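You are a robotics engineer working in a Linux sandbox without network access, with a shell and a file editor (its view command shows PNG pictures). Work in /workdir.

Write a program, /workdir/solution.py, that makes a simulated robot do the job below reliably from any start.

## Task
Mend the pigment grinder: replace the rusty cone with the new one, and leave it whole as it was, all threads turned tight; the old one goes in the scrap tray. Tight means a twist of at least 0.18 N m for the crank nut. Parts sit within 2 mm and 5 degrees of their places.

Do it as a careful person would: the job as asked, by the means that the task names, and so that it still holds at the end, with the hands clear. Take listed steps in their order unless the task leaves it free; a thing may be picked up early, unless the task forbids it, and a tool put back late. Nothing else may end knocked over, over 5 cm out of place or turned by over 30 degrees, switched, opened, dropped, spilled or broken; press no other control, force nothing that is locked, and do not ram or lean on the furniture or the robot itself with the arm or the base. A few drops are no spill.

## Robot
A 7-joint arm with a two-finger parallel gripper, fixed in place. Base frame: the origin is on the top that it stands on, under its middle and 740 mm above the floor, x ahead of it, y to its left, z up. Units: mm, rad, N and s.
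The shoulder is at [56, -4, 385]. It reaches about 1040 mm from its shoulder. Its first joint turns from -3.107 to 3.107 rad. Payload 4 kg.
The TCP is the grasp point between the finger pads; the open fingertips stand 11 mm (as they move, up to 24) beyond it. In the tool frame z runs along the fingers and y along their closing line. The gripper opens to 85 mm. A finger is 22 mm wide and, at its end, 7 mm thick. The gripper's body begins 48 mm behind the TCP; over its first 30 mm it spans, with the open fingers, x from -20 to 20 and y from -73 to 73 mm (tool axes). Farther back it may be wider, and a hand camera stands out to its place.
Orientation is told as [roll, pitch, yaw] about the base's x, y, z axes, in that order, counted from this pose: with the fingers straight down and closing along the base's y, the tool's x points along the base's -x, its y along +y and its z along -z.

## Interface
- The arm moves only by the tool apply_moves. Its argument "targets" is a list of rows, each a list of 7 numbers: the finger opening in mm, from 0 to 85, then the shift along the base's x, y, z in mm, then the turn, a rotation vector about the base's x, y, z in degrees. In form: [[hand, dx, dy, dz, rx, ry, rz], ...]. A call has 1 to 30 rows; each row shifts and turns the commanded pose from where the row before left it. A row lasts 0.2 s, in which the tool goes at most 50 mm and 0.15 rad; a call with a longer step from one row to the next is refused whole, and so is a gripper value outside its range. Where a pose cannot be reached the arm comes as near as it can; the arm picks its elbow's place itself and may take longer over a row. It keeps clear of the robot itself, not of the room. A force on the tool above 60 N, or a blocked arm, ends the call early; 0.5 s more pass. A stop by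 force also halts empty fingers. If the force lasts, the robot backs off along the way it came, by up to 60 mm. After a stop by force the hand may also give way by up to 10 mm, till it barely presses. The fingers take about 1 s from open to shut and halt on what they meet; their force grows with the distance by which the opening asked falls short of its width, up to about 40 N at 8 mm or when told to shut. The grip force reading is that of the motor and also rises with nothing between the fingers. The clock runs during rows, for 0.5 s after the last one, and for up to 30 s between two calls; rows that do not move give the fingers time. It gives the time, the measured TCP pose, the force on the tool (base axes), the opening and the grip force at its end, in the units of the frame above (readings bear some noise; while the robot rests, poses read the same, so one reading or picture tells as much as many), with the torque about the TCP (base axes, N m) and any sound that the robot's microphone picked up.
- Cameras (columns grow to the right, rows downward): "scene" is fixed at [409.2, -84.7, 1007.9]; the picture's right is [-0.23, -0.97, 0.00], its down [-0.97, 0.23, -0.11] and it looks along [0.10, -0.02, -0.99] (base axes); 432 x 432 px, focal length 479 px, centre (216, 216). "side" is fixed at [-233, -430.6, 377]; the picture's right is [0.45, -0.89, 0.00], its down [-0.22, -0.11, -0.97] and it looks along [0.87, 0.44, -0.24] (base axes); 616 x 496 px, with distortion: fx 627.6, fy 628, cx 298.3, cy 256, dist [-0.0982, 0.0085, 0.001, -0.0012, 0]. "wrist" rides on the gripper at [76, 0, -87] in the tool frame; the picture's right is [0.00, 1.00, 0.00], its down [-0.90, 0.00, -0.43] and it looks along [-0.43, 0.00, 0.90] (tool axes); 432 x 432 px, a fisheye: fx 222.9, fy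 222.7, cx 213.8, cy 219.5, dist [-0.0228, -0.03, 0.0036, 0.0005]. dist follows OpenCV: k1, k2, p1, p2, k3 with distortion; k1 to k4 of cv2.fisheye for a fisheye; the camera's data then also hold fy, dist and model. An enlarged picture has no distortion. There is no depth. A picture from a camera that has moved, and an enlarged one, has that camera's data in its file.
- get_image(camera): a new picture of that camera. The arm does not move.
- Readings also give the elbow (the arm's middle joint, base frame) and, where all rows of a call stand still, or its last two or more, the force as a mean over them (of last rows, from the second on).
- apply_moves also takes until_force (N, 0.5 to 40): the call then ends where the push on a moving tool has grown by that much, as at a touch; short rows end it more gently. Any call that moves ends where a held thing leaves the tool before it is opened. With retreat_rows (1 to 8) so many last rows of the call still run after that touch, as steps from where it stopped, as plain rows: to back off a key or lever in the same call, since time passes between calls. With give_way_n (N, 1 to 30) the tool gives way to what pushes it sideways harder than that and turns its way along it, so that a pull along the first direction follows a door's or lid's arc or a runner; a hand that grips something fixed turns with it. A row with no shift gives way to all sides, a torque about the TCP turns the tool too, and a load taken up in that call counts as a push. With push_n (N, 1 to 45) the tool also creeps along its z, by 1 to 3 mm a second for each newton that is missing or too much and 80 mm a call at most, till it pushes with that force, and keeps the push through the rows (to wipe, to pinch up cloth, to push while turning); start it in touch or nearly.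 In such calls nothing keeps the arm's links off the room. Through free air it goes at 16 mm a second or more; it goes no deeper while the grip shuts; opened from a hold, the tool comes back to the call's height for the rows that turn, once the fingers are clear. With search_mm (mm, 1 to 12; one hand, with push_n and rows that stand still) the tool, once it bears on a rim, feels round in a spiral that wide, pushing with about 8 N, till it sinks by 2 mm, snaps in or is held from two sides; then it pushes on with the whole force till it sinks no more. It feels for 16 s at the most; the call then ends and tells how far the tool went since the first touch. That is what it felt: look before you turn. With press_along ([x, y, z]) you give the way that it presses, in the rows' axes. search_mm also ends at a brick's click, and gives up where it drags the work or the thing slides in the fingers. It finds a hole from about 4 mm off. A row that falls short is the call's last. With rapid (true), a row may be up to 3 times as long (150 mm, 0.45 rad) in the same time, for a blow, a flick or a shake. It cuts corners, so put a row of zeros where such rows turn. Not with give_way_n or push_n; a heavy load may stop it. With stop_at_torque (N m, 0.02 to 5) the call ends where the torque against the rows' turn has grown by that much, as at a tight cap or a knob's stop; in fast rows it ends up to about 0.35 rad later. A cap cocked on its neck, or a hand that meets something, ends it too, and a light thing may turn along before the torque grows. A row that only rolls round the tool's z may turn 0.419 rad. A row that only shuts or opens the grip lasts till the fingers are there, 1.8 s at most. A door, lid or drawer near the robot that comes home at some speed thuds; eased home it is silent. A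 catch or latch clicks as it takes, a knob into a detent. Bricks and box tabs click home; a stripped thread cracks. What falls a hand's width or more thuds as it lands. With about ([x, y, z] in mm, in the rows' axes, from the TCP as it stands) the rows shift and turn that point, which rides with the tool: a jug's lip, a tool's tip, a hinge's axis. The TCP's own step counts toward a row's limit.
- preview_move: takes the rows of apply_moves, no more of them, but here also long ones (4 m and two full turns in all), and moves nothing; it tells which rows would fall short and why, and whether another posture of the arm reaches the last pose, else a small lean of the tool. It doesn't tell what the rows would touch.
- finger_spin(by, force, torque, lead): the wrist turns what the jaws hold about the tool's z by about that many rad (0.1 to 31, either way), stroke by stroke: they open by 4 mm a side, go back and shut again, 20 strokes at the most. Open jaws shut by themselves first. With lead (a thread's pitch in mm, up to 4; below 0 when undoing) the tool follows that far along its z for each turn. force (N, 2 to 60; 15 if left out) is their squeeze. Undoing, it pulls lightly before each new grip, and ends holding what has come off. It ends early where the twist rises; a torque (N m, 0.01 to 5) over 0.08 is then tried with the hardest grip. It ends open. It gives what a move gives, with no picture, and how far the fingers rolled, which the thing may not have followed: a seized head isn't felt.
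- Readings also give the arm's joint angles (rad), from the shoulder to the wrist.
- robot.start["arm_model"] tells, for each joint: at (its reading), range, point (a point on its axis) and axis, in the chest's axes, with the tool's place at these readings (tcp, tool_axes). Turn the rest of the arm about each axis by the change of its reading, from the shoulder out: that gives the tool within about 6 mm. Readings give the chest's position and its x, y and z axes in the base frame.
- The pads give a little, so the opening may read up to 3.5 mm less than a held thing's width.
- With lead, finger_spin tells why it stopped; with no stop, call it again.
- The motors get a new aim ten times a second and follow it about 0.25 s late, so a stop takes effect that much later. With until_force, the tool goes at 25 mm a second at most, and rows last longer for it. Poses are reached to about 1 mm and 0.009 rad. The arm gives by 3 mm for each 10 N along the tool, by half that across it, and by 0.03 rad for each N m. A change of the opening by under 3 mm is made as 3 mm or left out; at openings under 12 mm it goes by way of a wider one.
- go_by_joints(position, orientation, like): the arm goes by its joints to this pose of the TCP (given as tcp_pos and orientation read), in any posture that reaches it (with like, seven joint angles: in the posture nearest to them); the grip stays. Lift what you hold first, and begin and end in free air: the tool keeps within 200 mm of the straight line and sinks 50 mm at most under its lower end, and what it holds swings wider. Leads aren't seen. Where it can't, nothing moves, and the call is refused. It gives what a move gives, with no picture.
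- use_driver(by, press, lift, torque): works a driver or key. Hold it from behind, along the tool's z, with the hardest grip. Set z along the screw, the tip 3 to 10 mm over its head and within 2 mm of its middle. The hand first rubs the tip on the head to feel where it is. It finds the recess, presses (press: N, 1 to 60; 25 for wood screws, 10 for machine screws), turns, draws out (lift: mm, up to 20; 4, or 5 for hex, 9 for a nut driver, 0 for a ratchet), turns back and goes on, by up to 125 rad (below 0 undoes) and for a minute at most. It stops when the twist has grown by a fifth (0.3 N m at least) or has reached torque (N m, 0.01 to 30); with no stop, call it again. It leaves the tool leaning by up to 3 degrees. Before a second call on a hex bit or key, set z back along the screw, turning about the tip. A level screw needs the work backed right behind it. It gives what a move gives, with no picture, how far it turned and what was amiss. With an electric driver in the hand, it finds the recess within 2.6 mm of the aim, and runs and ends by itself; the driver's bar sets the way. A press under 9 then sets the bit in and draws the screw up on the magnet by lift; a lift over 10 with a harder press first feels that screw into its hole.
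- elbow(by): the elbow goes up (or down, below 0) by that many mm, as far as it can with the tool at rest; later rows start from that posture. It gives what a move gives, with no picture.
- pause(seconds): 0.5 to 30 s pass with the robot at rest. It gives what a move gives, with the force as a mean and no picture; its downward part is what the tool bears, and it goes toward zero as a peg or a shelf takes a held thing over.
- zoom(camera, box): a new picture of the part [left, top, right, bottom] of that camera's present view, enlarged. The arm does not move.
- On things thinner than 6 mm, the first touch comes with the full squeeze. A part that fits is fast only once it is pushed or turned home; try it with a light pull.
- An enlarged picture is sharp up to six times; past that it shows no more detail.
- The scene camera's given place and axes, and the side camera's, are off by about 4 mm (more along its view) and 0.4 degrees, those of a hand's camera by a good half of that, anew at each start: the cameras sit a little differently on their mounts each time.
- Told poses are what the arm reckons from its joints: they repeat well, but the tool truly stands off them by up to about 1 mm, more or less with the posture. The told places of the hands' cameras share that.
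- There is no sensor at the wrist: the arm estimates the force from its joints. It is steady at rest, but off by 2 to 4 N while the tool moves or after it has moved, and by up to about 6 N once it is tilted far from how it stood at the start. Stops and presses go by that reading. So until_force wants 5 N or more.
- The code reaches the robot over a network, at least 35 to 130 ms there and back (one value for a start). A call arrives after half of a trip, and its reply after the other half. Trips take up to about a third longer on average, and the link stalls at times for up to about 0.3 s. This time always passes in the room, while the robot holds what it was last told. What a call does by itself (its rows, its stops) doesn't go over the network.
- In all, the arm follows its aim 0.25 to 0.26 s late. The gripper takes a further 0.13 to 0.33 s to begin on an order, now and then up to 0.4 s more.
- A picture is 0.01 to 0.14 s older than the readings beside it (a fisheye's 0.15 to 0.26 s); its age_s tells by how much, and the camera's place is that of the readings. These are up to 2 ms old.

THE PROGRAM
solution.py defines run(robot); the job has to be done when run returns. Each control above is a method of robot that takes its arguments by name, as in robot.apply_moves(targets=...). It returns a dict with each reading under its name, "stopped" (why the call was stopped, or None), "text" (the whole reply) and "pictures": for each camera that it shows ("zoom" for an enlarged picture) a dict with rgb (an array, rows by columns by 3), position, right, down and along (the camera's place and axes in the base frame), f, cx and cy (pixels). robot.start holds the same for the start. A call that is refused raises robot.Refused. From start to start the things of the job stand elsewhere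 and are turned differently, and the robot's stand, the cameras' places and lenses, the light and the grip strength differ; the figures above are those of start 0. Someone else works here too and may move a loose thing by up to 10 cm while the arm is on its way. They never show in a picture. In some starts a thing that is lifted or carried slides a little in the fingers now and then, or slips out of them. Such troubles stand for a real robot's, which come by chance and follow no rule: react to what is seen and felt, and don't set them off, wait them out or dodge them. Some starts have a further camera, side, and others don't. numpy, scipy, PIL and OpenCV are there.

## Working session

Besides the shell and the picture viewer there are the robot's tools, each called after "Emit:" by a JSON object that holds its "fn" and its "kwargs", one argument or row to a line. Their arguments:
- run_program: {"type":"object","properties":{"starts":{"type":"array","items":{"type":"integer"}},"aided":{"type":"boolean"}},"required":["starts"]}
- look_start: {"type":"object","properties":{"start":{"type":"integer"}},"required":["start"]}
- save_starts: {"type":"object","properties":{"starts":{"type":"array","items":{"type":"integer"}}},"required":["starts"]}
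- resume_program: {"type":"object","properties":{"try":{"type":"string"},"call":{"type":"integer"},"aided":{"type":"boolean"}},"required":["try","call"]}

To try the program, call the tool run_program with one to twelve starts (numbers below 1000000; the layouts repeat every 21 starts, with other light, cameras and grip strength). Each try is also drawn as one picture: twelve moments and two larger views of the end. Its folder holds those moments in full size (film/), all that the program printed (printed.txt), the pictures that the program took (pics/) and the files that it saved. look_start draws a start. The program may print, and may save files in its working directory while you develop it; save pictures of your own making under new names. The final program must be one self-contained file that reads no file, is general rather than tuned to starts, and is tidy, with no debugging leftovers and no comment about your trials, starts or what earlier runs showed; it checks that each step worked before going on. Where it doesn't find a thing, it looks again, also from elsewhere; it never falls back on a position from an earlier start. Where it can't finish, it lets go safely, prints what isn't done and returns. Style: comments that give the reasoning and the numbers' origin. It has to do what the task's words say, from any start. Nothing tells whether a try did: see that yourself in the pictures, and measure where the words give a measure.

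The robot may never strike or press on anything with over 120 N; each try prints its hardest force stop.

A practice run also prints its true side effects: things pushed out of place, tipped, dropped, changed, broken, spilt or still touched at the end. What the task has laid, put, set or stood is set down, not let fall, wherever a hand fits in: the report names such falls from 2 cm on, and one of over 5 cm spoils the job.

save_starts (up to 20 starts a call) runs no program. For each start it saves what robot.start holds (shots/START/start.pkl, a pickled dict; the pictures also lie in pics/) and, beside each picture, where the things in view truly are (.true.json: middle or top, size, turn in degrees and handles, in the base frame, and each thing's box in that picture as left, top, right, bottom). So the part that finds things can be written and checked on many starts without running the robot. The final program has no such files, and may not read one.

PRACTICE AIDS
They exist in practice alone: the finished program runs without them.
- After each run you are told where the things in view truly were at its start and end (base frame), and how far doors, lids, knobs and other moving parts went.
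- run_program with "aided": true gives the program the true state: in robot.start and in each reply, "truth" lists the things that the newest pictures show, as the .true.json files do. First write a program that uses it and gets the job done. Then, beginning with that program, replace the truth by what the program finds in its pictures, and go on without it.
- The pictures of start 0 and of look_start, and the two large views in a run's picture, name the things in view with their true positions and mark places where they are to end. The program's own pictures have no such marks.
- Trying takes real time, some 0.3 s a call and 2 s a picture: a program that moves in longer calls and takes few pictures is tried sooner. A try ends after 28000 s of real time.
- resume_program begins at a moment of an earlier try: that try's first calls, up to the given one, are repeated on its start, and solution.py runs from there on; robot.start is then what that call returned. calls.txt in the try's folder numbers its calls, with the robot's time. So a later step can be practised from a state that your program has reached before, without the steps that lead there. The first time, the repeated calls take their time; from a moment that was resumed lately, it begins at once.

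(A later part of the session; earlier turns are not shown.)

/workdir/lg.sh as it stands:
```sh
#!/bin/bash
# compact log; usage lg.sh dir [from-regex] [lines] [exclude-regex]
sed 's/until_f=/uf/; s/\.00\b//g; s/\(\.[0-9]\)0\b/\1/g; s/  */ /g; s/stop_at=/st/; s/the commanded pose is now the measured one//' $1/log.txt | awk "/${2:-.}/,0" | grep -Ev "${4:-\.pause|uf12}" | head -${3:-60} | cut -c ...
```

Emit:
{"fn": "run_program", "kwargs": {
  "starts": [0,1,2,4,7,8,9,10,11,12,14,15],
  "aided": true
}}

```text
start 0: the program ran to its end; ended at 660 s after 391 calls; force stops 0; side effects: none; picture: runs/018_start0/film.png
truly, at the start (base frame, mm): pigment grinder middle [435.0, -20.0, 65.0], turned -11.0 degrees; new cone middle [213.0, -12.0, 25.0], turned -17.0 degrees; grinder hopper middle [435.0, -20.0, 68.0], turned -11.0 degrees; hopper cover middle [435.0, -20.0, 95.0], turned -11.0 degrees; grinder crank middle [464.0, -25.0, 121.0], turned -11.0 degrees; crank nut middle [435.0, -20.0, 128.0], turned -11.0 degrees; scrap top [736.0, -11.0, 4.0], turned 7.0 degrees; letter r block middle [200.0, -132.0, 12.0], turned -14.0 degrees
truly, at the end (base frame, mm): pigment grinder middle [435.0, -20.0, 65.0], turned -11.0 degrees; new cone middle [435.0, -19.0, 63.0], turned -25.0 degrees; grinder hopper middle [436.0, -20.0, 68.0], turned -10.0 degrees; hopper cover middle [435.0, -19.0, 95.0], turned -25.0 degrees; grinder crank middle [464.0, -24.0, 121.0], turned -8.0 degrees; crank nut middle [435.0, -20.0, 128.0], turned 95.0 degrees; rusty cone middle [736.0, -11.0, 21.0], turned -10.0 degrees; scrap top [736.0, -11.0, 4.0], turned 7.0 degrees; grinder leaflet middle [450.0, 181.0, 133.0], turned -1.0 degrees; spares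 board middle [213.0, -12.0, 9.0], turned -17.0 degrees; letter r block middle [200.0, -132.0, 12.0], turned -14.0 degrees; scrap tray middle [736.0, -11.0, 13.0], turned 7.0 degrees
mishaps: [' Mishap the cover slipped out of the fingers']

start 1: the program ran to its end; ended at 588 s after 370 calls; force stops 0; side effects: none; picture: runs/018_start1/film.png
truly, at the start (base frame, mm): pigment grinder middle [459.0, -146.0, 65.0], turned 31.0 degrees; new cone middle [226.0, -43.0, 25.0], turned 154.0 degrees; grinder hopper middle [459.0, -146.0, 68.0], turned 31.0 degrees; hopper cover middle [459.0, -146.0, 95.0], turned 31.0 degrees; grinder crank middle [484.0, -131.0, 121.0], turned 31.0 degrees; crank nut middle [459.0, -146.0, 128.0], turned 31.0 degrees; scrap top [666.0, -54.0, 4.0], turned 8.0 degrees; letter r block middle [150.0, -182.0, 12.0], turned -14.0 degrees
truly, at the end (base frame, mm): pigment grinder middle [459.0, -146.0, 65.0], turned 31.0 degrees; new cone middle [459.0, -146.0, 63.0], turned 148.0 degrees; grinder hopper middle [458.0, -146.0, 68.0], turned 31.0 degrees; hopper cover middle [459.0, -146.0, 95.0], turned 32.0 degrees; grinder crank middle [484.0, -132.0, 121.0], turned 29.0 degrees; crank nut middle [459.0, -146.0, 128.0], turned 140.0 degrees; rusty cone middle [665.0, -54.0, 21.0], turned 46.0 degrees; scrap top [666.0, -54.0, 4.0], turned 8.0 degrees; grinder leaflet middle [423.0, 132.0, 133.0], turned 0.0 degrees; scrap tray middle [666.0, -54.0, 13.0], turned 8.0 degrees; letter r block middle [150.0, -182.0, 12.0], turned -14.0 degrees; spares board middle [184.0, -34.0, 9.0], turned 12.0 degrees
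truly, parts that move: white flat box right back ear turns from 90 (shut) to 0 (open) degrees: 0 at the start, 0 to 0 on the way, 0 at the end; white flat box right lid wing turns from 90 (shut) to 0 (open) degrees: 0 at the start, 0 to 0 on the way, 0 at the end; white flat box right side turns from 90 (shut) to 0 (open) degrees: 0 at the start, 0 to 0 on the way, 0 at the end; white flat box right front ear turns from 90 (shut) to 0 (open) degrees: -0 at the start, -0 to -0 on the way, -0 at the end; white flat box back wall turns from 90 (shut) to 0 (open) degrees: -0 at the start, -0 to -0 on the way, -0 at the end; white flat box lid turns from 90 (shut) to 0 (open) degrees: 0 at the start, 0 to 0 on the way, 0 at the end; white flat box front wall turns from 90 (shut) to 0 (open) degrees: -0 at the start, -0 to -0 on the way, -0 at the end; white flat box wall top turns from 90 (shut) to 0 (open) degrees: -0 at the start, -0 to -0 on the way, -0 at the end
mishaps: []

start 2: the program ran to its end; ended at 591 s after 370 calls; force stops 0; side effects: none; picture: runs/018_start2/film.png
truly, at the start (base frame, mm): pigment grinder middle [236.0, 490.0, 65.0], turned 128.0 degrees; new cone middle [153.0, 269.0, 23.0], turned 107.0 degrees; grinder hopper middle [236.0, 490.0, 68.0], turned 128.0 degrees; hopper cover middle [236.0, 490.0, 95.0], turned 128.0 degrees; grinder crank middle [218.0, 513.0, 121.0], turned 128.0 degrees; crank nut middle [236.0, 490.0, 128.0], turned 128.0 degrees; scrap top [149.0, 738.0, 4.0], turned 88.0 degrees; grinder leaflet middle [-32.0, 460.0, 133.0], turned 90.0 degrees; letter r block middle [282.0, 200.0, 12.0], turned 76.0 degrees; spares board middle [124.0, 223.0, 9.0], turned 86.0 degrees; scrap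 tray middle [149.0, 738.0, 13.0], turned 88.0 degrees
truly, at the end (base frame, mm): pigment grinder middle [235.0, 490.0, 65.0], turned 128.0 degrees; new cone middle [235.0, 490.0, 63.0], turned 104.0 degrees; grinder hopper middle [234.0, 490.0, 68.0], turned 127.0 degrees; hopper cover middle [235.0, 490.0, 95.0], turned 137.0 degrees; grinder crank middle [217.0, 512.0, 121.0], turned 129.0 degrees; crank nut middle [235.0, 490.0, 128.0], turned -166.0 degrees; rusty cone middle [150.0, 734.0, 21.0], turned 151.0 degrees; scrap top [149.0, 738.0, 4.0], turned 88.0 degrees; grinder leaflet middle [-32.0, 460.0, 133.0], turned 90.0 degrees; letter r block middle [282.0, 200.0, 12.0], turned 76.0 degrees; scrap tray middle [149.0, 738.0, 13.0], turned 88.0 degrees; spares board middle [124.0, 223.0, 9.0], turned 86.0 degrees
truly, parts that move: white flat box right back ear turns from 90 (shut) to 0 (open) degrees: 0 at the start, 0 to 0 on the way, 0 at the end; white flat box right side turns from 90 (shut) to 0 (open) degrees: 0 at the start, 0 to 0 on the way, 0 at the end; white flat box right lid wing turns from 90 (shut) to 0 (open) degrees: 0 at the start, 0 to 0 on the way, 0 at the end; white flat box back wall turns from 90 (shut) to 0 (open) degrees: -0 at the start, -0 to -0 on the way, -0 at the end; white flat box right front ear turns from 90 (shut) to 0 (open) degrees: -0 at the start, -0 to -0 on the way, -0 at the end; white flat box front wall turns from 90 (shut) to 0 (open) degrees: -0 at the start, -0 to -0 on the way, -0 at the end; white flat box inner wall turns from 90 (shut) to 0 (open) degrees: -0 at the start, -0 to -0 on the way, -0 at the end; white flat box lid turns from 90 (shut) to 0 (open) degrees: 0 at the start, 0 to 0 on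 the way, 0 at the end
mishaps: []

start 4: the program ran to its end; ended at 610 s after 370 calls; force stops 0; side effects: none; picture: runs/018_start4/film.png
truly, at the start (base frame, mm): pigment grinder middle [467.0, -96.0, 65.0], turned 20.0 degrees; new cone middle [255.0, -72.0, 22.0], turned -33.0 degrees; grinder hopper middle [467.0, -96.0, 68.0], turned 20.0 degrees; hopper cover middle [467.0, -96.0, 95.0], turned 20.0 degrees; grinder crank middle [494.0, -86.0, 121.0], turned 20.0 degrees; crank nut middle [467.0, -96.0, 128.0], turned 20.0 degrees; scrap top [664.0, -56.0, 4.0], turned -18.0 degrees; letter r block middle [150.0, -182.0, 12.0], turned -14.0 degrees
truly, at the end (base frame, mm): pigment grinder middle [467.0, -96.0, 65.0], turned 20.0 degrees; new cone middle [467.0, -96.0, 63.0], turned -26.0 degrees; grinder hopper middle [467.0, -95.0, 68.0], turned 20.0 degrees; hopper cover middle [467.0, -96.0, 95.0], turned 19.0 degrees; grinder crank middle [494.0, -85.0, 121.0], turned 21.0 degrees; crank nut middle [467.0, -96.0, 128.0], turned 115.0 degrees; rusty cone middle [663.0, -56.0, 21.0], turned 27.0 degrees; scrap top [664.0, -56.0, 4.0], turned -18.0 degrees; grinder leaflet middle [410.0, 132.0, 133.0], turned 0.0 degrees; scrap tray middle [664.0, -56.0, 13.0], turned -18.0 degrees; spares board middle [195.0, -52.0, 9.0], turned 10.0 degrees; letter r block middle [150.0, -182.0, 12.0], turned -14.0 degrees
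mishaps: []

start 7: the program ran to its end; ended at 634 s after 400 calls; force stops 0; side effects: none; picture: runs/018_start7/film.png
truly, at the start (base frame, mm): pigment grinder middle [487.0, -92.0, 65.0], turned -20.0 degrees; new cone middle [242.0, -45.0, 25.0], turned -151.0 degrees; grinder hopper middle [487.0, -92.0, 68.0], turned -20.0 degrees; hopper cover middle [487.0, -92.0, 95.0], turned -20.0 degrees; grinder crank middle [514.0, -102.0, 121.0], turned -20.0 degrees; crank nut middle [487.0, -92.0, 128.0], turned -20.0 degrees; scrap top [678.0, -1.0, 4.0], turned 15.0 degrees; letter r block middle [150.0, -182.0, 12.0], turned -14.0 degrees
truly, at the end (base frame, mm): pigment grinder middle [486.0, -92.0, 65.0], turned -20.0 degrees; new cone middle [486.0, -92.0, 63.0], turned -149.0 degrees; grinder hopper middle [486.0, -92.0, 68.0], turned -21.0 degrees; hopper cover middle [486.0, -92.0, 95.0], turned -34.0 degrees; grinder crank middle [514.0, -102.0, 121.0], turned -21.0 degrees; crank nut middle [486.0, -92.0, 128.0], turned 83.0 degrees; rusty cone middle [679.0, -2.0, 21.0], turned -9.0 degrees; scrap top [678.0, -1.0, 4.0], turned 15.0 degrees; grinder leaflet middle [378.0, 139.0, 133.0], turned 0.0 degrees; scrap tray middle [678.0, -1.0, 13.0], turned 15.0 degrees; spares board middle [198.0, -31.0, 9.0], turned 13.0 degrees; letter r block middle [150.0, -182.0, 12.0], turned -14.0 degrees
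truly, parts that move: white flat box right back ear turns from 90 (shut) to 0 (open) degrees: 0 at the start, 0 to 0 on the way, 0 at the end; white flat box right lid wing turns from 90 (shut) to 0 (open) degrees: 0 at the start, 0 to 0 on the way, 0 at the end; white flat box right side turns from 90 (shut) to 0 (open) degrees: 0 at the start, 0 to 0 on the way, 0 at the end; watercolour tin lid turns from 0 (shut) to 112 (open) degrees: 112 at the start, 112 to 112 on the way, 112 at the end
mishaps: [' Mishap the cover slipped out of the fingers', " Mishap the hopper won't go on"]

start 8: the program ran to its end; ended at 433 s after 292 calls; force stops 0; side effects: none; picture: runs/018_start8/film.png
truly, at the start (base frame, mm): pigment grinder middle [182.0, 524.0, 65.0], turned 91.0 degrees; new cone middle [158.0, 236.0, 25.0], turned 81.0 degrees; grinder hopper middle [182.0, 524.0, 68.0], turned 91.0 degrees; hopper cover middle [182.0, 524.0, 95.0], turned 91.0 degrees; grinder crank middle [181.0, 553.0, 121.0], turned 91.0 degrees; crank nut middle [182.0, 524.0, 128.0], turned 91.0 degrees; scrap top [154.0, 719.0, 4.0], turned 94.0 degrees; etching paper middle [-270.0, 310.0, 110.0], its own corners [[-195.0, 405.0, 110.0], [-345.0, 405.0, 110.0], [-345.0, 215.0, 110.0], [-195.0, 215.0, 110.0]], 100% lying open; grinder leaflet middle [-32.0, 460.0, 133.0], turned 90.0 degrees; etching paper middle [-460.0, 310.0, 110.0], its own corners [[-385.0, 405.0, 110.0], [-535.0, 405.0, 110.0], [-535.0, 215.0, 110.0], [-385.0, 215.0, 110.0]], 100% lying open
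truly, at the end (base frame, mm): pigment grinder middle [182.0, 524.0, 65.0], turned 91.0 degrees; new cone middle [182.0, 523.0, 63.0], turned 99.0 degrees; grinder hopper middle [146.0, 311.0, 22.0], turned 87.0 degrees; hopper cover middle [253.0, 331.0, 11.0], turned 75.0 degrees; grinder crank middle [283.0, 640.0, 15.0], turned 70.0 degrees; crank nut middle [248.0, 403.0, 9.0], turned 100.0 degrees; rusty cone middle [156.0, 715.0, 21.0], turned 105.0 degrees; scrap top [154.0, 719.0, 4.0], turned 94.0 degrees; spares board middle [158.0, 236.0, 9.0], turned 81.0 degrees; grinder leaflet middle [-32.0, 460.0, 133.0], turned 90.0 degrees; letter r block middle [282.0, 200.0, 12.0], turned 76.0 degrees; etching paper middle [-270.0, 310.0, 110.0], its own corners [[-195.0, 405.0, 110.0], [-345.0, 405.0, 110.0], [-345.0, 215.0, 110.0], [-195.0, 215.0, 110.0]], 100% lying open
Stopped: the hopper won't go on. Not done: fit the hopper; fit the cover; fit the crank; screw on the nut and tighten it.
mishaps: [" Mishap the hopper won't go on", " Mishap the hopper won't go on", " Mishap the hopper won't go on", " Mishap the hopper won't go on", " Mishap the hopper won't go on"]

start 9: the program ran to its end; ended at 605 s after 370 calls; force stops 0; side effects: none; picture: runs/018_start9/film.png
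truly, at the start (base frame, mm): pigment grinder middle [353.0, 379.0, 65.0], turned 50.0 degrees; new cone middle [174.0, 240.0, 25.0], turned -136.0 degrees; grinder hopper middle [353.0, 379.0, 68.0], turned 50.0 degrees; hopper cover middle [353.0, 379.0, 95.0], turned 50.0 degrees; grinder crank middle [372.0, 401.0, 121.0], turned 50.0 degrees; crank nut middle [353.0, 379.0, 128.0], turned 50.0 degrees; scrap top [435.0, 499.0, 4.0], turned 54.0 degrees; etching paper middle [-113.0, 552.0, 110.0], its own corners [[7.0, 566.0, 110.0], [-99.0, 672.0, 110.0], [-233.0, 537.0, 110.0], [-127.0, 431.0, 110.0]], 100% lying open; grinder leaflet middle [143.0, 476.0, 133.0], turned 45.0 degrees; etching paper middle [-247.0, 686.0, 110.0], its own corners [[-127.0, 700.0, 110.0], [-233.0, 806.0, 110.0], [-368.0, 672.0, 110.0], [-262.0, 566.0, 110.0]], 100% lying open; paper box middle [-250.0, 528.0, 30.0], turned 135.0 degrees; proof book middle [-339.0, 354.0, 120.0], turned 143.0 degrees
truly, at the end (base frame, mm): pigment grinder middle [353.0, 379.0, 65.0], turned 50.0 degrees; new cone middle [353.0, 379.0, 63.0], turned -150.0 degrees; grinder hopper middle [353.0, 379.0, 68.0], turned -64.0 degrees; hopper cover middle [353.0, 379.0, 95.0], turned 50.0 degrees; grinder crank middle [371.0, 401.0, 121.0], turned 51.0 degrees; crank nut middle [353.0, 379.0, 128.0], turned 151.0 degrees; rusty cone middle [436.0, 500.0, 21.0], turned 51.0 degrees; scrap top [435.0, 499.0, 4.0], turned 54.0 degrees; scrap tray middle [435.0, 499.0, 13.0], turned 54.0 degrees; grinder leaflet middle [143.0, 476.0, 133.0], turned 45.0 degrees; spares board middle [134.0, 239.0, 9.0], turned 33.0 degrees; letter r block middle [199.0, 83.0, 12.0], turned 31.0 degrees; white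 flat box right back ear middle [342.0, 364.0, -168.0], turned to 0.0 degrees (shut 90.0, open 0.0)
truly, parts that move: white flat box right back ear turns from 90 (shut) to 0 (open) degrees: 0 at the start, 0 to 0 on the way, 0 at the end; white flat box right lid wing turns from 90 (shut) to 0 (open) degrees: 0 at the start, 0 to 0 on the way, 0 at the end; white flat box right side turns from 90 (shut) to 0 (open) degrees: 0 at the start, 0 to 0 on the way, 0 at the end; white flat box right front ear turns from 90 (shut) to 0 (open) degrees: -0 at the start, -0 to -0 on the way, -0 at the end; watercolour tin lid turns from 0 (shut) to 112 (open) degrees: 112 at the start, 112 to 112 on the way, 112 at the end
mishaps: []

start 10: the program ran to its end; ended at 658 s after 422 calls; force stops 0; side effects: none; picture: runs/018_start10/film.png
truly, at the start (base frame, mm): pigment grinder middle [320.0, 360.0, 65.0], turned 81.0 degrees; new cone middle [128.0, 244.0, 22.0], turned 147.0 degrees; grinder hopper middle [320.0, 360.0, 68.0], turned 81.0 degrees; hopper cover middle [320.0, 360.0, 95.0], turned 81.0 degrees; grinder crank middle [324.0, 389.0, 121.0], turned 81.0 degrees; crank nut middle [320.0, 360.0, 128.0], turned 81.0 degrees; scrap top [470.0, 553.0, 4.0], turned 43.0 degrees; letter r block middle [199.0, 83.0, 12.0], turned 31.0 degrees
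truly, at the end (base frame, mm): pigment grinder middle [320.0, 360.0, 65.0], turned 81.0 degrees; new cone middle [320.0, 359.0, 63.0], turned 122.0 degrees; grinder hopper middle [319.0, 359.0, 68.0], turned 81.0 degrees; hopper cover middle [319.0, 359.0, 95.0], turned 77.0 degrees; grinder crank middle [324.0, 388.0, 121.0], turned 81.0 degrees; crank nut middle [320.0, 360.0, 128.0], turned -159.0 degrees; rusty cone middle [469.0, 554.0, 21.0], turned 76.0 degrees; scrap top [470.0, 553.0, 4.0], turned 43.0 degrees; grinder leaflet middle [161.0, 489.0, 133.0], turned 45.0 degrees; scrap tray middle [470.0, 553.0, 13.0], turned 43.0 degrees; spares board middle [95.0, 203.0, 9.0], turned 52.0 degrees; letter r block middle [199.0, 83.0, 12.0], turned 31.0 degrees
mishaps: [' Mishap the nut slipped out of the fingers', ' Mishap the cover slipped out of the fingers', " Mishap the cover doesn't reach its seat"]

start 11: the program ran to its end; ended at 429 s after 296 calls; force stops 0; side effects: none; picture: runs/018_start11/film.png
truly, at the start (base frame, mm): pigment grinder middle [334.0, 230.0, 65.0], turned -7.0 degrees; new cone middle [186.0, 140.0, 25.0], turned 49.0 degrees; grinder hopper middle [334.0, 230.0, 68.0], turned -7.0 degrees; hopper cover middle [334.0, 230.0, 95.0], turned -7.0 degrees; grinder crank middle [363.0, 226.0, 121.0], turned -7.0 degrees; crank nut middle [334.0, 230.0, 128.0], turned -7.0 degrees; scrap top [547.0, 465.0, 4.0], turned 34.0 degrees; grinder leaflet middle [227.0, 412.0, 133.0], turned 44.0 degrees; etching paper middle [-42.0, 481.0, 110.0], its own corners [[78.0, 495.0, 110.0], [-28.0, 601.0, 110.0], [-163.0, 467.0, 110.0], [-57.0, 361.0, 110.0]], 100% lying open; scrap tray middle [547.0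, 465.0, 13.0], turned 34.0 degrees; spares board middle [186.0, 140.0, 9.0], turned 49.0 degrees
truly, at the end (base frame, mm): pigment grinder middle [334.0, 230.0, 65.0], turned -7.0 degrees; new cone middle [333.0, 229.0, 63.0], turned 41.0 degrees; grinder hopper middle [441.0, 393.0, 22.0], turned -30.0 degrees; hopper cover middle [321.0, 92.0, 11.0], turned -28.0 degrees; grinder crank middle [470.0, 303.0, 15.0], turned 36.0 degrees; crank nut middle [387.0, 343.0, 9.0], turned 20.0 degrees; rusty cone middle [548.0, 465.0, 21.0], turned -4.0 degrees; scrap top [547.0, 465.0, 4.0], turned 34.0 degrees; grinder leaflet middle [227.0, 412.0, 133.0], turned 44.0 degrees; scrap tray middle [547.0, 465.0, 13.0], turned 34.0 degrees; white flat box right lid wing middle [476.0, 372.0, -168.0], turned to 0.0 degrees (shut 90.0, open 0.0); spares board middle [186.0, 140.0, 9.0], turned 49.0 degrees
truly, parts that move: white flat box right side turns from 90 (shut) to 0 (open) degrees: 0 at the start, 0 to 0 on the way, 0 at the end; white flat box right back ear turns from 90 (shut) to 0 (open) degrees: 0 at the start, 0 to 0 on the way, 0 at the end; white flat box right front ear turns from 90 (shut) to 0 (open) degrees: -0 at the start, -0 to -0 on the way, -0 at the end; white flat box right lid wing turns from 90 (shut) to 0 (open) degrees: 0 at the start, 0 to 0 on the way, 0 at the end; watercolour tin lid turns from 0 (shut) to 112 (open) degrees: 112 at the start, 112 to 112 on the way, 112 at the end
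Stopped: the hopper won't go on. Not done: fit the hopper; fit the cover; fit the crank; screw on the nut and tighten it.
mishaps: [' MOVED grinder hopper (442.00 392.00 22.00) -2.00 -> (469.00', " Mishap the hopper isn't where it was", " Mishap the hopper won't go on", " Mishap the hopper won't go on", " Mishap the hopper won't go on", " Mishap the hopper won't go on"]

start 12: the program ran to its end; ended at 626 s after 265 calls; force stops 0; side effects: none; picture: runs/018_start12/film.png
truly, at the start (base frame, mm): pigment grinder middle [224.0, 481.0, 65.0], turned 135.0 degrees; new cone middle [177.0, 274.0, 23.0], turned -125.0 degrees; grinder hopper middle [224.0, 481.0, 68.0], turned 135.0 degrees; hopper cover middle [224.0, 481.0, 95.0], turned 135.0 degrees; grinder crank middle [203.0, 502.0, 121.0], turned 135.0 degrees; crank nut middle [224.0, 481.0, 128.0], turned 135.0 degrees; scrap top [154.0, 738.0, 4.0], turned 79.0 degrees; letter r block middle [282.0, 200.0, 12.0], turned 76.0 degrees; spares board middle [136.0, 227.0, 9.0], turned 95.0 degrees
truly, at the end (base frame, mm): pigment grinder middle [224.0, 481.0, 65.0], turned 135.0 degrees; new cone middle [177.0, 274.0, 23.0], turned -125.0 degrees; grinder hopper middle [92.0, 630.0, 22.0], turned 151.0 degrees; hopper cover middle [189.0, 606.0, 11.0], turned 145.0 degrees; grinder crank middle [280.0, 367.0, 15.0], turned 59.0 degrees; crank nut middle [275.0, 593.0, 9.0], turned 151.0 degrees; rusty cone middle [224.0, 481.0, 63.0], turned 139.0 degrees; scrap top [154.0, 738.0, 4.0], turned 79.0 degrees; grinder leaflet middle [-34.0, 449.0, 133.0], turned 90.0 degrees; etching paper middle [-270.0, 310.0, 110.0], its own corners [[-195.0, 405.0, 110.0], [-345.0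, 405.0, 110.0], [-345.0, 215.0, 110.0], [-195.0, 215.0, 110.0]], 100% lying open
Stopped: the rusty cone is nowhere to be seen standing. Not done: put the rusty cone into the scrap tray; fit the new cone; fit the hopper; fit the cover; fit the crank; screw on the nut and tighten it.
mishaps: [' Mishap the rusty cone slipped out of the fingers', ' Failure the rusty cone is nowhere to be seen standing']

start 14: the program ran to its end; ended at 610 s after 384 calls; force stops 0; side effects: none; picture: runs/018_start14/film.png
truly, at the start (base frame, mm): pigment grinder middle [413.0, -104.0, 65.0], turned 26.0 degrees; new cone middle [215.0, -47.0, 25.0], turned 16.0 degrees; grinder hopper middle [413.0, -104.0, 68.0], turned 26.0 degrees; hopper cover middle [413.0, -104.0, 95.0], turned 26.0 degrees; grinder crank middle [439.0, -91.0, 121.0], turned 26.0 degrees; crank nut middle [413.0, -104.0, 128.0], turned 26.0 degrees; scrap top [598.0, -62.0, 4.0], turned 13.0 degrees; grinder leaflet middle [412.0, 131.0, 133.0], turned 0.0 degrees; scrap tray middle [598.0, -62.0, 13.0], turned 13.0 degrees; etching paper middle [260.0, 370.0, 110.0], its own corners [[355.0, 295.0, 110.0], [355.0, 445.0, 110.0], [165.0, 445.0, 110.0], [165.0, 295.0, 110.0]], 100% lying open
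truly, at the end (base frame, mm): pigment grinder middle [413.0, -103.0, 65.0], turned 26.0 degrees; new cone middle [413.0, -103.0, 63.0], turned 6.0 degrees; grinder hopper middle [412.0, -103.0, 68.0], turned 35.0 degrees; hopper cover middle [413.0, -103.0, 95.0], turned 26.0 degrees; grinder crank middle [439.0, -91.0, 121.0], turned 25.0 degrees; crank nut middle [413.0, -103.0, 128.0], turned 132.0 degrees; rusty cone middle [598.0, -63.0, 21.0], turned 35.0 degrees; scrap top [598.0, -62.0, 4.0], turned 13.0 degrees; grinder leaflet middle [412.0, 131.0, 133.0], turned 0.0 degrees; scrap tray middle [598.0, -62.0, 13.0], turned 13.0 degrees; spares board middle [215.0, -47.0, 9.0], turned 16.0 degrees; letter r block middle [150.0, -182.0, 12.0], turned -14.0 degrees
mishaps: [' MOVED grinder hopper (689.00 53.00 22.00) 48.00 -> (744.00 ', " Mishap the hopper isn't where it was"]

start 15: the program ran to its end; ended at 591 s after 369 calls; force stops 0; side effects: none; picture: runs/018_start15/film.png
truly, at the start (base frame, mm): pigment grinder middle [432.0, -17.0, 65.0], turned -4.0 degrees; new cone middle [245.0, 53.0, 25.0], turned 6.0 degrees; grinder hopper middle [432.0, -17.0, 68.0], turned -4.0 degrees; hopper cover middle [432.0, -17.0, 95.0], turned -4.0 degrees; grinder crank middle [461.0, -19.0, 121.0], turned -4.0 degrees; crank nut middle [432.0, -17.0, 128.0], turned -4.0 degrees; scrap top [614.0, 41.0, 4.0], turned -6.0 degrees; grinder leaflet middle [410.0, 232.0, 133.0], turned 0.0 degrees; scrap tray middle [614.0, 41.0, 13.0], turned -6.0 degrees; spares board middle [201.0, 39.0, 9.0], turned -14.0 degrees
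truly, at the end (base frame, mm): pigment grinder middle [432.0, -17.0, 65.0], turned -4.0 degrees; new cone middle [432.0, -16.0, 63.0], turned -14.0 degrees; grinder hopper middle [432.0, -17.0, 68.0], turned -4.0 degrees; hopper cover middle [432.0, -17.0, 95.0], turned -4.0 degrees; grinder crank middle [461.0, -18.0, 121.0], turned -3.0 degrees; crank nut middle [432.0, -17.0, 128.0], turned 96.0 degrees; rusty cone middle [615.0, 41.0, 21.0], turned 2.0 degrees; scrap top [614.0, 41.0, 4.0], turned -6.0 degrees; grinder leaflet middle [410.0, 232.0, 133.0], turned 0.0 degrees; scrap tray middle [614.0, 41.0, 13.0], turned -6.0 degrees; spares board middle [201.0, 39.0, 9.0], turned -14.0 degrees; letter r block middle [150.0, -82.0, 12.0], turned -14.0 degrees
truly, parts that move: white flat box right back ear turns from 90 (shut) to 0 (open) degrees: 0 at the start, 0 to 0 on the way, 0 at the end; white flat box right side turns from 90 (shut) to 0 (open) degrees: 0 at the start, 0 to 0 on the way, 0 at the end; white flat box right front ear turns from 90 (shut) to 0 (open) degrees: -0 at the start, -0 to -0 on the way, -0 at the end; watercolour tin lid turns from 0 (shut) to 112 (open) degrees: 112 at the start, 112 to 112 on the way, 112 at the end
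mishaps: []
```

```bash
cd /workdir && ./lg.sh runs/018_start8 "fit new cone" 70; echo ======; ./lg.sh runs/018_start11 "fit hopper" 50
```

```text
 307 > fit new cone
 311 sight_grinder True v48 0.71 0.67 [181.9 524.2 0.0] err[-0.1 0.2 -0.0]
 315 sight new cone True v49 0.81 [157.9 236.4 7.5] R(-0.6,-0.0,y0.0) err[-0.1 0.4 -0.5] ttilt 0 tyaw 81.0
 317 sight new cone True v50 0.81 [157.7 236.2 7.5] R(-0.6,-0.0,y0.0) err[-0.3 0.2 -0.5] ttilt 0 tyaw 81.0
 319 sight new cone True v51 0.84 [157.5 236.2 7.5] R(-0.6,-0.0,y0.0) err[-0.5 0.2 -0.5] ttilt 0 tyaw 81.0
 321 sight new cone True v52 0.77 [158.3 236.0 7.5] R(-0.6,-0.0,y0.0) err[0.3 0.0 -0.5] ttilt 0 tyaw 82.0
 321 hold new cone [1.2 0.2 46.7] gap 21.3
 326 hold new cone [1.5 -0.0 46.7] gap 21.3
 326 sight_held new cone v54 0.83 grasp [1.5 -0.0 46.7] R(0.4,-0.3,y9.7) err[-0.1 0.3 0.1] ttilt 0 tyaw 91.0
 330 .c217 5 uf7 (181.3 521.9 168.8) F (-0.3 0.1 -1.1) tz -0.01 gap 21.3 
 336 .c219 6 uf7 (181.5 522.2 92.5) F (0.4 3.4 -1.1) tz -0.08 gap 20.3 
 336 lower -0.19
 339 sight new cone True v55 0.64 [181.7 523.0 46.0] R(0.0,0.0,y9.7) err[-0.3 0.0 0.0] ttilt 0 tyaw 100.0
 339 > fit hopper
 342 sight_grinder True v56 0.59 0.53 [182.2 523.5 0.0] err[0.2 -0.5 -0.0]
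 346 sight hopper True v57 0.85 [133.9 356.9 0.0] R(0.0,0.0,y1.1) err[0.9 0.9 0.0] ttilt 0 tyaw 92.0
 348 sight hopper True v58 0.84 [133.7 356.7 0.0] R(0.0,0.0,y1.1) err[0.7 0.7 0.0] ttilt 0 tyaw 92.0
 351 sight hopper True v59 0.79 [133.7 356.9 0.0] R(0.0,0.0,y1.1) err[0.7 0.9 0.0] ttilt 0 tyaw 92.0
 353 sight hopper True v60 0.75 [134.0 356.6 0.0] R(0.0,0.0,y1.1) err[0.0 0.6 0.0] ttilt 0 tyaw 92.0
 353 hold hopper [1.6 0.1 48.0] gap 55.3
 357 hold hopper [2.0 0.3 48.0] gap 55.3
 357 sight_held hopper v62 0.7 grasp [2.0 0.3 48.0] R(0.2,-0.1,y-0.4) err[0.4 0.4 -0.0] ttilt 0 tyaw 91.0
 364 .c241 17 uf10 (182.6 520.8 108.2) F (0 0.1 -0.7) tz 0 gap 55.3 
 366 .c242 5 uf7 (182.5 521.9 99.5) F (-1 -1 3.9) tz 0.13 gap 55.3 
 366 !! Mishap the hopper won't go on
 366 > fit hopper
 369 sight_grinder True v63 0.58 0.69 [181.7 524.0 0.0] err[-0.3 -0.0 -0.0]
 371 hold hopper [1.8 0.4 48.0] gap 55.3
 371 sight_held hopper v65 0.71 grasp [1.8 0.4 48.0] R(-0.9,0.4,y-0.4) err[0.0 -0.1 1.5] ttilt 2 tyaw 91.0
 377 .c251 17 uf10 (181.1 521.2 109.1) F (-0.2 0.1 -0.8) tz 0.03 gap 55.3 
 379 .c252 5 uf7 (181.4 522.6 98.5) F (0.4 1.5 1.6) tz 0.07 gap 55.3 
 379 !! Mishap the hopper won't go on
 379 > fit hopper
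 382 sight_grinder True v66 0.41 0.56 [181.4 524.0 0.0] err[-0.6 0.0 -0.0]
 384 hold hopper [1.1 0.2 48.0] gap 55.3
 384 sight_held hopper v68 0.74 grasp [1.1 0.2 48.0] R(-1.6,0.5,y-0.4) err[-0.3 -0.3 0.9] ttilt 1 tyaw 90.0
 391 .c261 17 uf10 (181.1 521.5 109.9) F (-0.2 0 -2.7) tz -0.01 gap 55.3 
 393 .c262 5 uf7 (181.2 521.7 98.2) F (0.9 2.3 -2.1) tz 0.07 gap 55.3 
 393 !! Mishap the hopper won't go on
 393 > fit hopper
 396 sight_grinder True v69 0.48 0.55 [181.7 523.1 0.0] err[-0.3 -0.9 -0.0]
 398 hold hopper [2.2 0.5 48.0] gap 55.3
 398 sight_held hopper v71 0.59 grasp [2.2 0.5 48.0] R(-0.0,-0.6,y-0.5) err[1.0 0.1 1.3] ttilt 3 tyaw 90.0
 405 .c271 17 uf10 (181.2 519 111) F (0.3 -0.2 -2.4) tz -0.05 gap 55.3 
 406 .c272 5 uf7 (182.1 519.5 100.5) F (-0.5 0.3 3.3) tz 0.13 gap 55.3 
 406 !! Mishap the hopper won't go on
 406 > fit hopper
 410 sight_grinder True v72 0.58 0.65 [182.0 523.9 0.0] err[0.0 -0.1 -0.0]
 411 hold hopper [1.9 0.2 48.0] gap 55.3
 411 sight_held hopper v74 0.6 grasp [1.9 0.2 48.0] R(-1.0,0.5,y-0.3) err[-0.3 0.5 1.0] ttilt 1 tyaw 90.0
 418 .c281 17 uf10 (182.1 519.5 111.4) F (-0.5 0.1 -1.2) tz -0.01 gap 55.3 
 419 .c282 5 uf7 (181.7 520.5 100.2) F (-0.9 0.2 0.4) tz -0.07 gap 55.3 
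 419 !! Mishap the hopper won't go on
 419 > clear_away
 419 free_spot hopper ([146.2 313.8 0.0] 1.3)
 425 hold hopper [2.1 0.5 48.0] gap 55.3
 425 sight_held hopper v75 0.59 grasp [2.1 0.5 48.0] R(-0.6,0.7,y-2.8) err[0.1 -0.1 1.1] ttilt 2 tyaw 87.0
 429 .c288 7 uf7 (146 310.1 48.5) F (-0.9 -1.1 -2.7) tz 0 gap 55.3 
 429 lower 0.49
 431 sight hopper True v76 0.84 [146.5 311.8 0.0] R(0.0,0.0,y-2.8) err[0.5 0.8 0.0] ttilt 0 tyaw 87.0
 433 END cpu 45.56 tray [156.3 717.2 0.0] crank angle 91.7 {'pigment grinder': ([182.0, 524.0, 65.0], 91.0, 0), 'grinder crank': ([283.0, 640.0, 15.0], 70.0, 0)}
======
 326 > fit hopper
 328 sight_grinder True v56 0.61 0.69 [334.3 228.6 0.0] err[0.3 -1.4 -0.0]
 332 !! MOVED grinder hopper (442 392 22) -2 -> (469 378 22) -2 0
 332 sight hopper False v57 -0.03 [442.1 391.8 0.0] R(0.0,0.0,y5.6) err[-26.9 13.8 0.0] ttilt 0 tyaw -2.0
 333 !! Mishap the hopper isn't where it was
 333 > fit hopper
 333 > find hopper
 342 measure hopper True v60 0.83 [469.3 377.7 0.4] R(0.0,0.0,y-0.0) err[0.3 -0.3 0.4] ttilt 0 tyaw -2.0
 348 sight_grinder True v61 0.54 0.57 [335.0 229.4 0.0] err[1.0 -0.6 -0.0]
 352 sight hopper True v62 0.89 [469.2 377.3 0.4] R(0.0,0.0,y-0.0) err[0.2 -0.7 0.4] ttilt 0 tyaw -2.0
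 354 sight hopper True v63 0.88 [469.4 377.6 0.4] R(0.0,0.0,y-0.0) err[0.4 -0.4 0.4] ttilt 0 tyaw -2.0
 357 sight hopper True v64 0.85 [469.3 377.5 0.4] R(0.0,0.0,y-0.0) err[0.3 -0.5 0.4] ttilt 0 tyaw -2.0
 358 sight hopper True v65 0.84 [469.4 377.5 0.4] R(0.0,0.0,y-0.0) err[1.4 -0.5 0.4] ttilt 0 tyaw -2.0
 358 hold hopper [1.0 1.0 47.7] gap 55.5
 364 hold hopper [2.5 0.6 47.7] gap 55.5
 364 sight_held hopper v67 0.76 grasp [2.5 0.6 47.7] R(0.8,-0.2,y-31.5) err[1.3 0.1 0.4] ttilt 0 tyaw -34.0
 372 .c255 17 uf10 (331.9 227.8 108.3) F (-1 -0.5 -1) tz 0.04 gap 55.5 
 374 .c256 5 uf7 (333.7 228.5 98.2) F (1.1 1.1 3.6) tz 0.02 gap 55.5 
 374 !! Mishap the hopper won't go on
 374 > fit hopper
 377 sight_grinder True v68 0.64 0.71 [334.5 228.7 0.0] err[0.5 -1.3 -0.0]
 378 hold hopper [1.5 0.6 47.7] gap 55.5
 378 sight_held hopper v70 0.73 grasp [1.5 0.6 47.7] R(-0.3,0.9,y-31.5) err[0.5 -0.2 1.6] ttilt 2 tyaw -34.0
 385 .c265 17 uf10 (331 227.1 108.5) F (0 -0.7 -0.4) tz 0.06 gap 55.5 
 387 .c266 5 uf7 (332.5 228.3 99.1) F (-0.4 1.1 3.4) tz -0.04 gap 55.5 
 387 !! Mishap the hopper won't go on
 387 > fit hopper
 390 sight_grinder True v71 0.6 0.6 [333.8 228.7 0.0] err[-0.2 -1.3 -0.0]
 392 hold hopper [0.9 -0.1 47.7] gap 55.5
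 392 sight_held hopper v73 0.56 grasp [0.9 -0.1 47.7] R(-0.0,0.1,y-31.5) err[0.8 -0.1 2.4] ttilt 3 tyaw -35.0
 399 .c275 17 uf10 (331.7 227.1 108.8) F (-1.4 -0.7 -2.5) tz -0.07 gap 55.5 
 400 .c276 5 uf7 (332.7 228 98.9) F (1.7 0.8 1.9) tz -0.07 gap 55.5 
 400 !! Mishap the hopper won't go on
 400 > fit hopper
 403 sight_grinder True v74 0.64 0.68 [334.5 229.1 0.0] err[0.5 -0.9 -0.0]
 405 hold hopper [-0.9 0.7 48.4] gap 55.5
 405 sight_held hopper v76 0.71 grasp [-0.9 0.7 48.4] R(-0.5,1.5,y-31.4) err[-0.5 -2.1 1.1] ttilt 3 tyaw -35.0
 412 .c285 17 uf10 (332.2 229 110) F (-1.5 0.4 -1.6) tz -0.04 gap 55.5 
 414 .c286 5 uf7 (332.7 228.8 98.6) F (-0.7 0.3 -1.2) tz -0.01 gap 55.5 
 414 !! Mishap the hopper won't go on
 414 > clear_away
 414 free_spot hopper ([442.3 391.4 0.0] 0.8)
 420 hold hopper [-0.6 0.6 48.4] gap 55.5
 420 sight_held hopper v77 0.72 grasp [-0.6 0.6 48.4] R(0.1,-0.1,y-25.8) err[0.0 -0.9 0.6] ttilt 2 tyaw -29.0
 423 .c292 7 uf7 (440.9 391.4 48.3) F (-0.6 -1.5 -2.6) tz -0.06 gap 55.5 
 423 lower -0.13
 426 sight hopper True v78 0.89 [441.7 392.0 0.0] R(0.0,0.0,y-25.8) err[0.7 -1.0 0.0] ttilt 0 tyaw -30.0
 428 END cpu 48.98 tray [547.5 464.4 0.0] crank angle -6.63 {'pigment grinder': ([334.0, 230.0, 65.0], -7.0, 0), 'grinder crank': ([470.0, 303.0, 15.0], 36.0, 0)}
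```

```bash
cd /workdir && ./lg.sh runs/018_start12 "> scrap" 25; echo ======; ./lg.sh runs/018_start7 "fit hopper" 30; echo =====; ./lg.sh runs/018_start10 "fit cover" 50
```

```text
 270 > scrap
 274 sight_grinder True v39 0.44 0.6 [224.5 480.2 0.0] err[0.5 -0.8 -0.0]
 277 sight rusty cone True v40 0.56 [224.2 480.7 46.0] R(0.0,0.0,y0.0) err[0.2 -0.3 0.0] ttilt 0 tyaw 135.0
 280 sight rusty cone True v41 0.55 [224.3 480.6 46.0] R(0.0,0.0,y0.0) err[0.3 -0.4 0.0] ttilt 0 tyaw 135.0
 282 sight rusty cone True v42 0.52 [224.3 480.5 46.0] R(0.0,0.0,y0.0) err[0.3 -0.5 0.0] ttilt 0 tyaw 135.0
 284 sight rusty cone True v43 0.47 [224.5 480.6 46.0] R(0.0,0.0,y0.0) err[0.5 -0.4 0.0] ttilt 0 tyaw 139.0
 284 hold rusty cone [-0.3 -0.0 47.3] gap 20.5
 286 .c186 18 uf25 (224.5 480.5 117) F (-0.3 -0.3 -0.3) tz -0.31 gap 10.4 stopped in row 5: the held thing left the tool
 286 !! Mishap the rusty cone slipped out of the fingers
 286 > scrap
 286 > find rusty cone
 286 > find_on_spindle rusty cone
 292 measure rusty cone False v46 0.53 [224.9 481.1 47.1] R(0.0,0.0,y-0.0) err[0.9 0.1 1.1] ttilt 0 tyaw 139.0
 314 measure rusty cone False v49 0.1 [215.7 485.9 14.1] R(0.0,0.0,y0.0) err[-8.3 4.9 -31.9] ttilt 0 tyaw 139.0
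 321 measure rusty cone False v51 0.11 [219.1 486.5 13.5] R(0.0,0.0,y0.1) err[-4.9 5.5 -32.5] ttilt 0 tyaw 139.0
 475 measure rusty cone False v65 0.12 [224.2 468.9 -8.4] R(15.6,9.5,y-0.1) err[0.2 -12.1 -54.4] ttilt 0 tyaw 139.0
 481 measure rusty cone False v67 0.09 [220.1 483.0 -2.4] R(0.0,0.0,y0.5) err[-3.9 2.0 -48.4] ttilt 0 tyaw 139.0
 615 !! Failure the rusty cone is nowhere to be seen standing
 615 > clear_away
 626 END cpu 255.81 tray [155.5 737.2 0.0] crank angle 134.32 {'pigment grinder': ([224.0, 481.0, 65.0], 135.0, 0), 'grinder crank': ([280.0, 367.0, 15.0], 59.0, 0)}
======
 354 > fit hopper
 357 sight_grinder True v64 0.49 0.56 [487.3 -91.8 0.0] err[1.3 0.2 -0.0]
 363 sight hopper True v65 0.82 [728.6 142.3 0.0] R(0.0,0.0,y24.3) err[0.6 0.3 0.0] ttilt 0 tyaw 4.0
 365 sight hopper True v66 0.81 [728.7 141.9 0.0] R(0.0,0.0,y24.3) err[0.7 -0.1 0.0] ttilt 0 tyaw 4.0
 368 sight hopper True v67 0.82 [728.4 142.0 0.0] R(0.0,0.0,y24.3) err[0.4 -0.0 0.0] ttilt 0 tyaw 4.0
 370 sight hopper True v68 0.78 [728.6 141.9 0.0] R(0.0,0.0,y24.3) err[0.6 -0.1 0.0] ttilt 0 tyaw 4.0
 370 hold hopper [1.0 0.5 48.4] gap 55.2
 375 hold hopper [1.5 0.2 48.4] gap 55.2
 375 sight_held hopper v70 0.74 grasp [1.5 0.2 48.4] R(-0.0,-0.9,y0.4) err[2.2 0.3 0.7] ttilt 0 tyaw -20.0
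 382 .c262 17 uf10 (484.5 -91.9 109.3) F (-1 -1.3 -1.7) tz 0.17 gap 55.2 
 384 .c263 5 uf7 (485.5 -92.1 100.3) F (-0.7 -1.3 3.8) tz -0.04 gap 55.2 
 384 !! Mishap the hopper won't go on
 384 > fit hopper
 387 sight_grinder True v71 0.58 0.53 [488.5 -92.0 0.0] err[2.5 -0.0 -0.0]
 389 hold hopper [1.4 0.2 48.4] gap 55.2
 389 sight_held hopper v73 0.73 grasp [1.4 0.2 48.4] R(0.6,0.7,y-0.0) err[1.7 0.0 0.8] ttilt 2 tyaw -21.0
 395 .c272 17 uf10 (485.2 -92.1 110.3) F (0.1 -0.7 -2.6) tz 0.04 gap 55.2 
 397 .c273 5 uf7 (486 -91.5 97.8) F (1.1 -1.5 -2.3) tz 0.07 gap 55.2 
 398 .c274 4 uf7 (485.6 -91.6 94.8) F (0.5 -1.3 -2.6) tz 0.01 gap 55.2 
 398 lower 0.4
 401 sight hopper True v74 0.7 [487.1 -91.5 46.0] R(0.0,0.0,y0.1) err[1.1 0.5 0.0] ttilt 0 tyaw -21.0
 401 > fit cover
 404 sight_grinder True v75 0.6 0.59 [487.7 -90.6 0.0] err[1.7 1.4 -0.0]
 408 sight cover True v76 0.8 [283.9 -170.0 0.0] R(0.0,0.0,y-25.0) err[0.9 0.0 0.0] ttilt 0 tyaw -59.0
 410 sight cover True v77 0.77 [284.0 -169.7 0.0] R(0.0,0.0,y-25.0) err[1.0 0.3 0.0] ttilt 0 tyaw -59.0
 412 sight cover True v78 0.76 [284.0 -169.5 0.0] R(0.0,0.0,y-25.0) err[1.0 0.5 0.0] ttilt 0 tyaw -59.0
 414 sight cover True v79 0.68 [283.7 -169.7 0.0] R(0.0,0.0,y-25.0) err[1.7 0.3 0.0] ttilt 0 tyaw -59.0
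 414 hold cover [0.5 -0.3 35.2] gap 20.7
 419 hold cover [0.9 -0.0 35.2] gap 20.7
 419 sight_held cover v81 0.65 grasp [0.9 -0.0 35.2] R(-0.2,-0.0,y-0.1) err[1.5 -0.2 0.4] ttilt 0 tyaw -34.0
=====
 412 > fit cover
 414 sight_grinder True v79 0.73 0.83 [319.0 360.2 0.0] err[-1.0 0.2 -0.0]
 417 sight cover True v80 0.9 [265.3 198.5 0.0] R(0.0,0.0,y-10.4) err[-0.7 0.5 0.0] ttilt 0 tyaw 67.0
 420 sight cover True v81 0.91 [265.4 198.2 0.0] R(0.0,0.0,y-10.4) err[-0.6 0.2 0.0] ttilt 0 tyaw 67.0
 422 sight cover True v82 0.88 [265.3 198.1 0.0] R(0.0,0.0,y-10.4) err[-0.7 0.1 0.0] ttilt 0 tyaw 67.0
 424 sight cover True v83 0.79 [265.0 198.6 0.0] R(0.0,0.0,y-10.4) err[-0.0 -0.4 0.0] ttilt 0 tyaw 67.0
 424 hold cover [0.5 -0.4 34.9] gap 20.8
 428 hold cover [0.2 -0.3 34.9] gap 20.8
 428 sight_held cover v85 0.78 grasp [0.2 -0.3 34.9] R(0.2,-0.3,y-0.6) err[-0.7 0.0 0.1] ttilt 1 tyaw 77.0
 432 .c306 5 uf7 (318.4 359.1 156.6) F (-1.5 -2.1 -0.9) tz 0.21 gap 20.8 
 436 .c308 6 uf7 (318.6 359.1 123.6) F (-1.4 -0.9 0.2) tz 0.1 gap 20.8 
 437 .c309 5 uf10 (318.6 359.2 123.6) F (-1.5 -0.9 0.2) tz 0.1 gap 20.8 
 437 lower 4.7
 437 !! Mishap the cover doesn't reach its seat
 437 > fit cover
 440 sight_grinder True v86 0.69 0.6 [318.8 359.9 0.0] err[-1.2 -0.1 -0.0]
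 442 hold cover [1.2 -0.5 39.1] gap 20.8
 442 sight_held cover v88 0.73 grasp [1.2 -0.5 39.1] R(0.4,0.2,y-0.6) err[-0.5 0.9 0.3] ttilt 0 tyaw 77.0
 446 .c318 5 uf7 (318.1 359 161.7) F (-0.1 1.4 0.9) tz 0.18 gap 20.8 
 450 .c320 6 uf7 (318.3 359.1 123.7) F (0.9 -1.9 -0.1) tz 0.16 gap 20.8 
 450 lower 0.64
 452 sight cover True v89 0.64 [318.5 360.0 84.0] R(0.0,0.0,y-0.6) err[-0.5 0.0 0.0] ttilt 0 tyaw 77.0
 452 > fit crank
 455 sight_grinder True v90 0.65 0.8 [318.8 360.0 0.0] err[-1.2 0.0 -0.0]
 458 sight crank True v91 0.92 [330.7 223.5 0.0] R(0.0,0.0,y40.2) err[-0.8 0.3 0.0] ttilt 0 tyaw 40.0
 460 sight crank True v92 0.9 [331.0 223.3 0.0] R(0.0,0.0,y40.2) err[-0.6 0.1 0.0] ttilt 0 tyaw 40.0
 463 sight crank True v93 0.87 [330.9 223.0 0.0] R(0.0,0.0,y40.1) err[-0.7 -0.2 0.0] ttilt 0 tyaw 40.0
 465 sight crank True v94 0.81 [330.0 224.0 0.0] R(0.0,0.0,y38.8) err[-1.2 -0.5 0.0] ttilt 0 tyaw 39.0
 465 hold crank [1.0 -0.4 25.2] gap 22.4
 470 hold crank [1.8 0.4 25.2] gap 22.4
 470 sight_held crank v96 0.73 grasp [1.8 0.4 25.2] R(0.8,-1.1,y81.1) err[0.2 0.6 -0.2] ttilt 0 tyaw 81.0
 474 .c342 5 uf7 (319.1 358.2 147.7) F (2.3 -1.9 1) tz 0.14 gap 22.4 
 478 .c344 6 uf7 (319 358.4 131.1) F (-0.3 -2.2 0.4) tz 0.22 gap 22.4 
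 478 lower -0.12
 480 sight crank True v97 0.65 [318.9 360.2 106.0] R(0.0,0.0,y81.0) err[-0.6 0.1 3.0] ttilt 3 tyaw 81.0
 480 > screw_on
 480 > start_thread
 483 sight_grinder True v98 0.58 0.73 [319.2 360.4 0.0] err[-0.8 0.4 -0.0]
 487 sight nut True v99 0.83 [433.7 414.6 0.0] R(0.0,0.0,y0.0) err[-1.3 0.6 0.0] ttilt 0 tyaw 110.0
 489 sight nut True v100 0.84 [433.8 414.4 0.0] R(0.0,0.0,y0.0) err[-1.2 0.4 0.0] ttilt 0 tyaw 110.0
 491 sight nut True v101 0.86 [434.0 414.4 0.0] R(0.0,0.0,y0.0) err[-1.0 0.4 0.0] ttilt 0 tyaw 110.0
 493 sight nut True v102 0.85 [432.7 415.6 0.0] R(0.0,0.0,y0.0) err[-0.3 0.6 0.0] ttilt 0 tyaw 110.0
 493 hold nut [1.5 -0.2 29.3] gap 28.1
 500 hold nut [1.2 0.7 29.3] gap 28.1
 500 sight_held nut v104 0.82 grasp [1.2 0.7 29.3] R(-0.3,-1.0,y120.8) err[-0.4 0.9 0.7] ttilt 1 tyaw -130.0
 504 .c366 8 uf6 (320 359.8 157.3) F (-0.2 -1.4 0.9) tz 0.18 gap 28.1 
 511 nut_is_loose False [318.9 360.4 156.2] (127 144)
 622 .c412 0 by=6.283185307179586 force=30 torque=0.3 lead=1.25 (320.3 359.9 146.9) F (-2.7 -1.9 -0.3) tz 0.07 gap 42.4 fingers rolled: 1.972 | strokes: 4 | stopped: the twist at the wrist r
 622 tighten (1.97 True) ((120 -152) (106 81) (0 81)) (81 81 81)
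 635 .c413 0 by=6.283185307179586 force=30 torque=0.3 lead=1.25 (320.1 359.7 146.6) F (-1.4 -3.4 -0.5) tz 0.08 gap 41.3 fingers rolled: 0.017 | strokes: 2 | stopped: the twist at the wrist r
```

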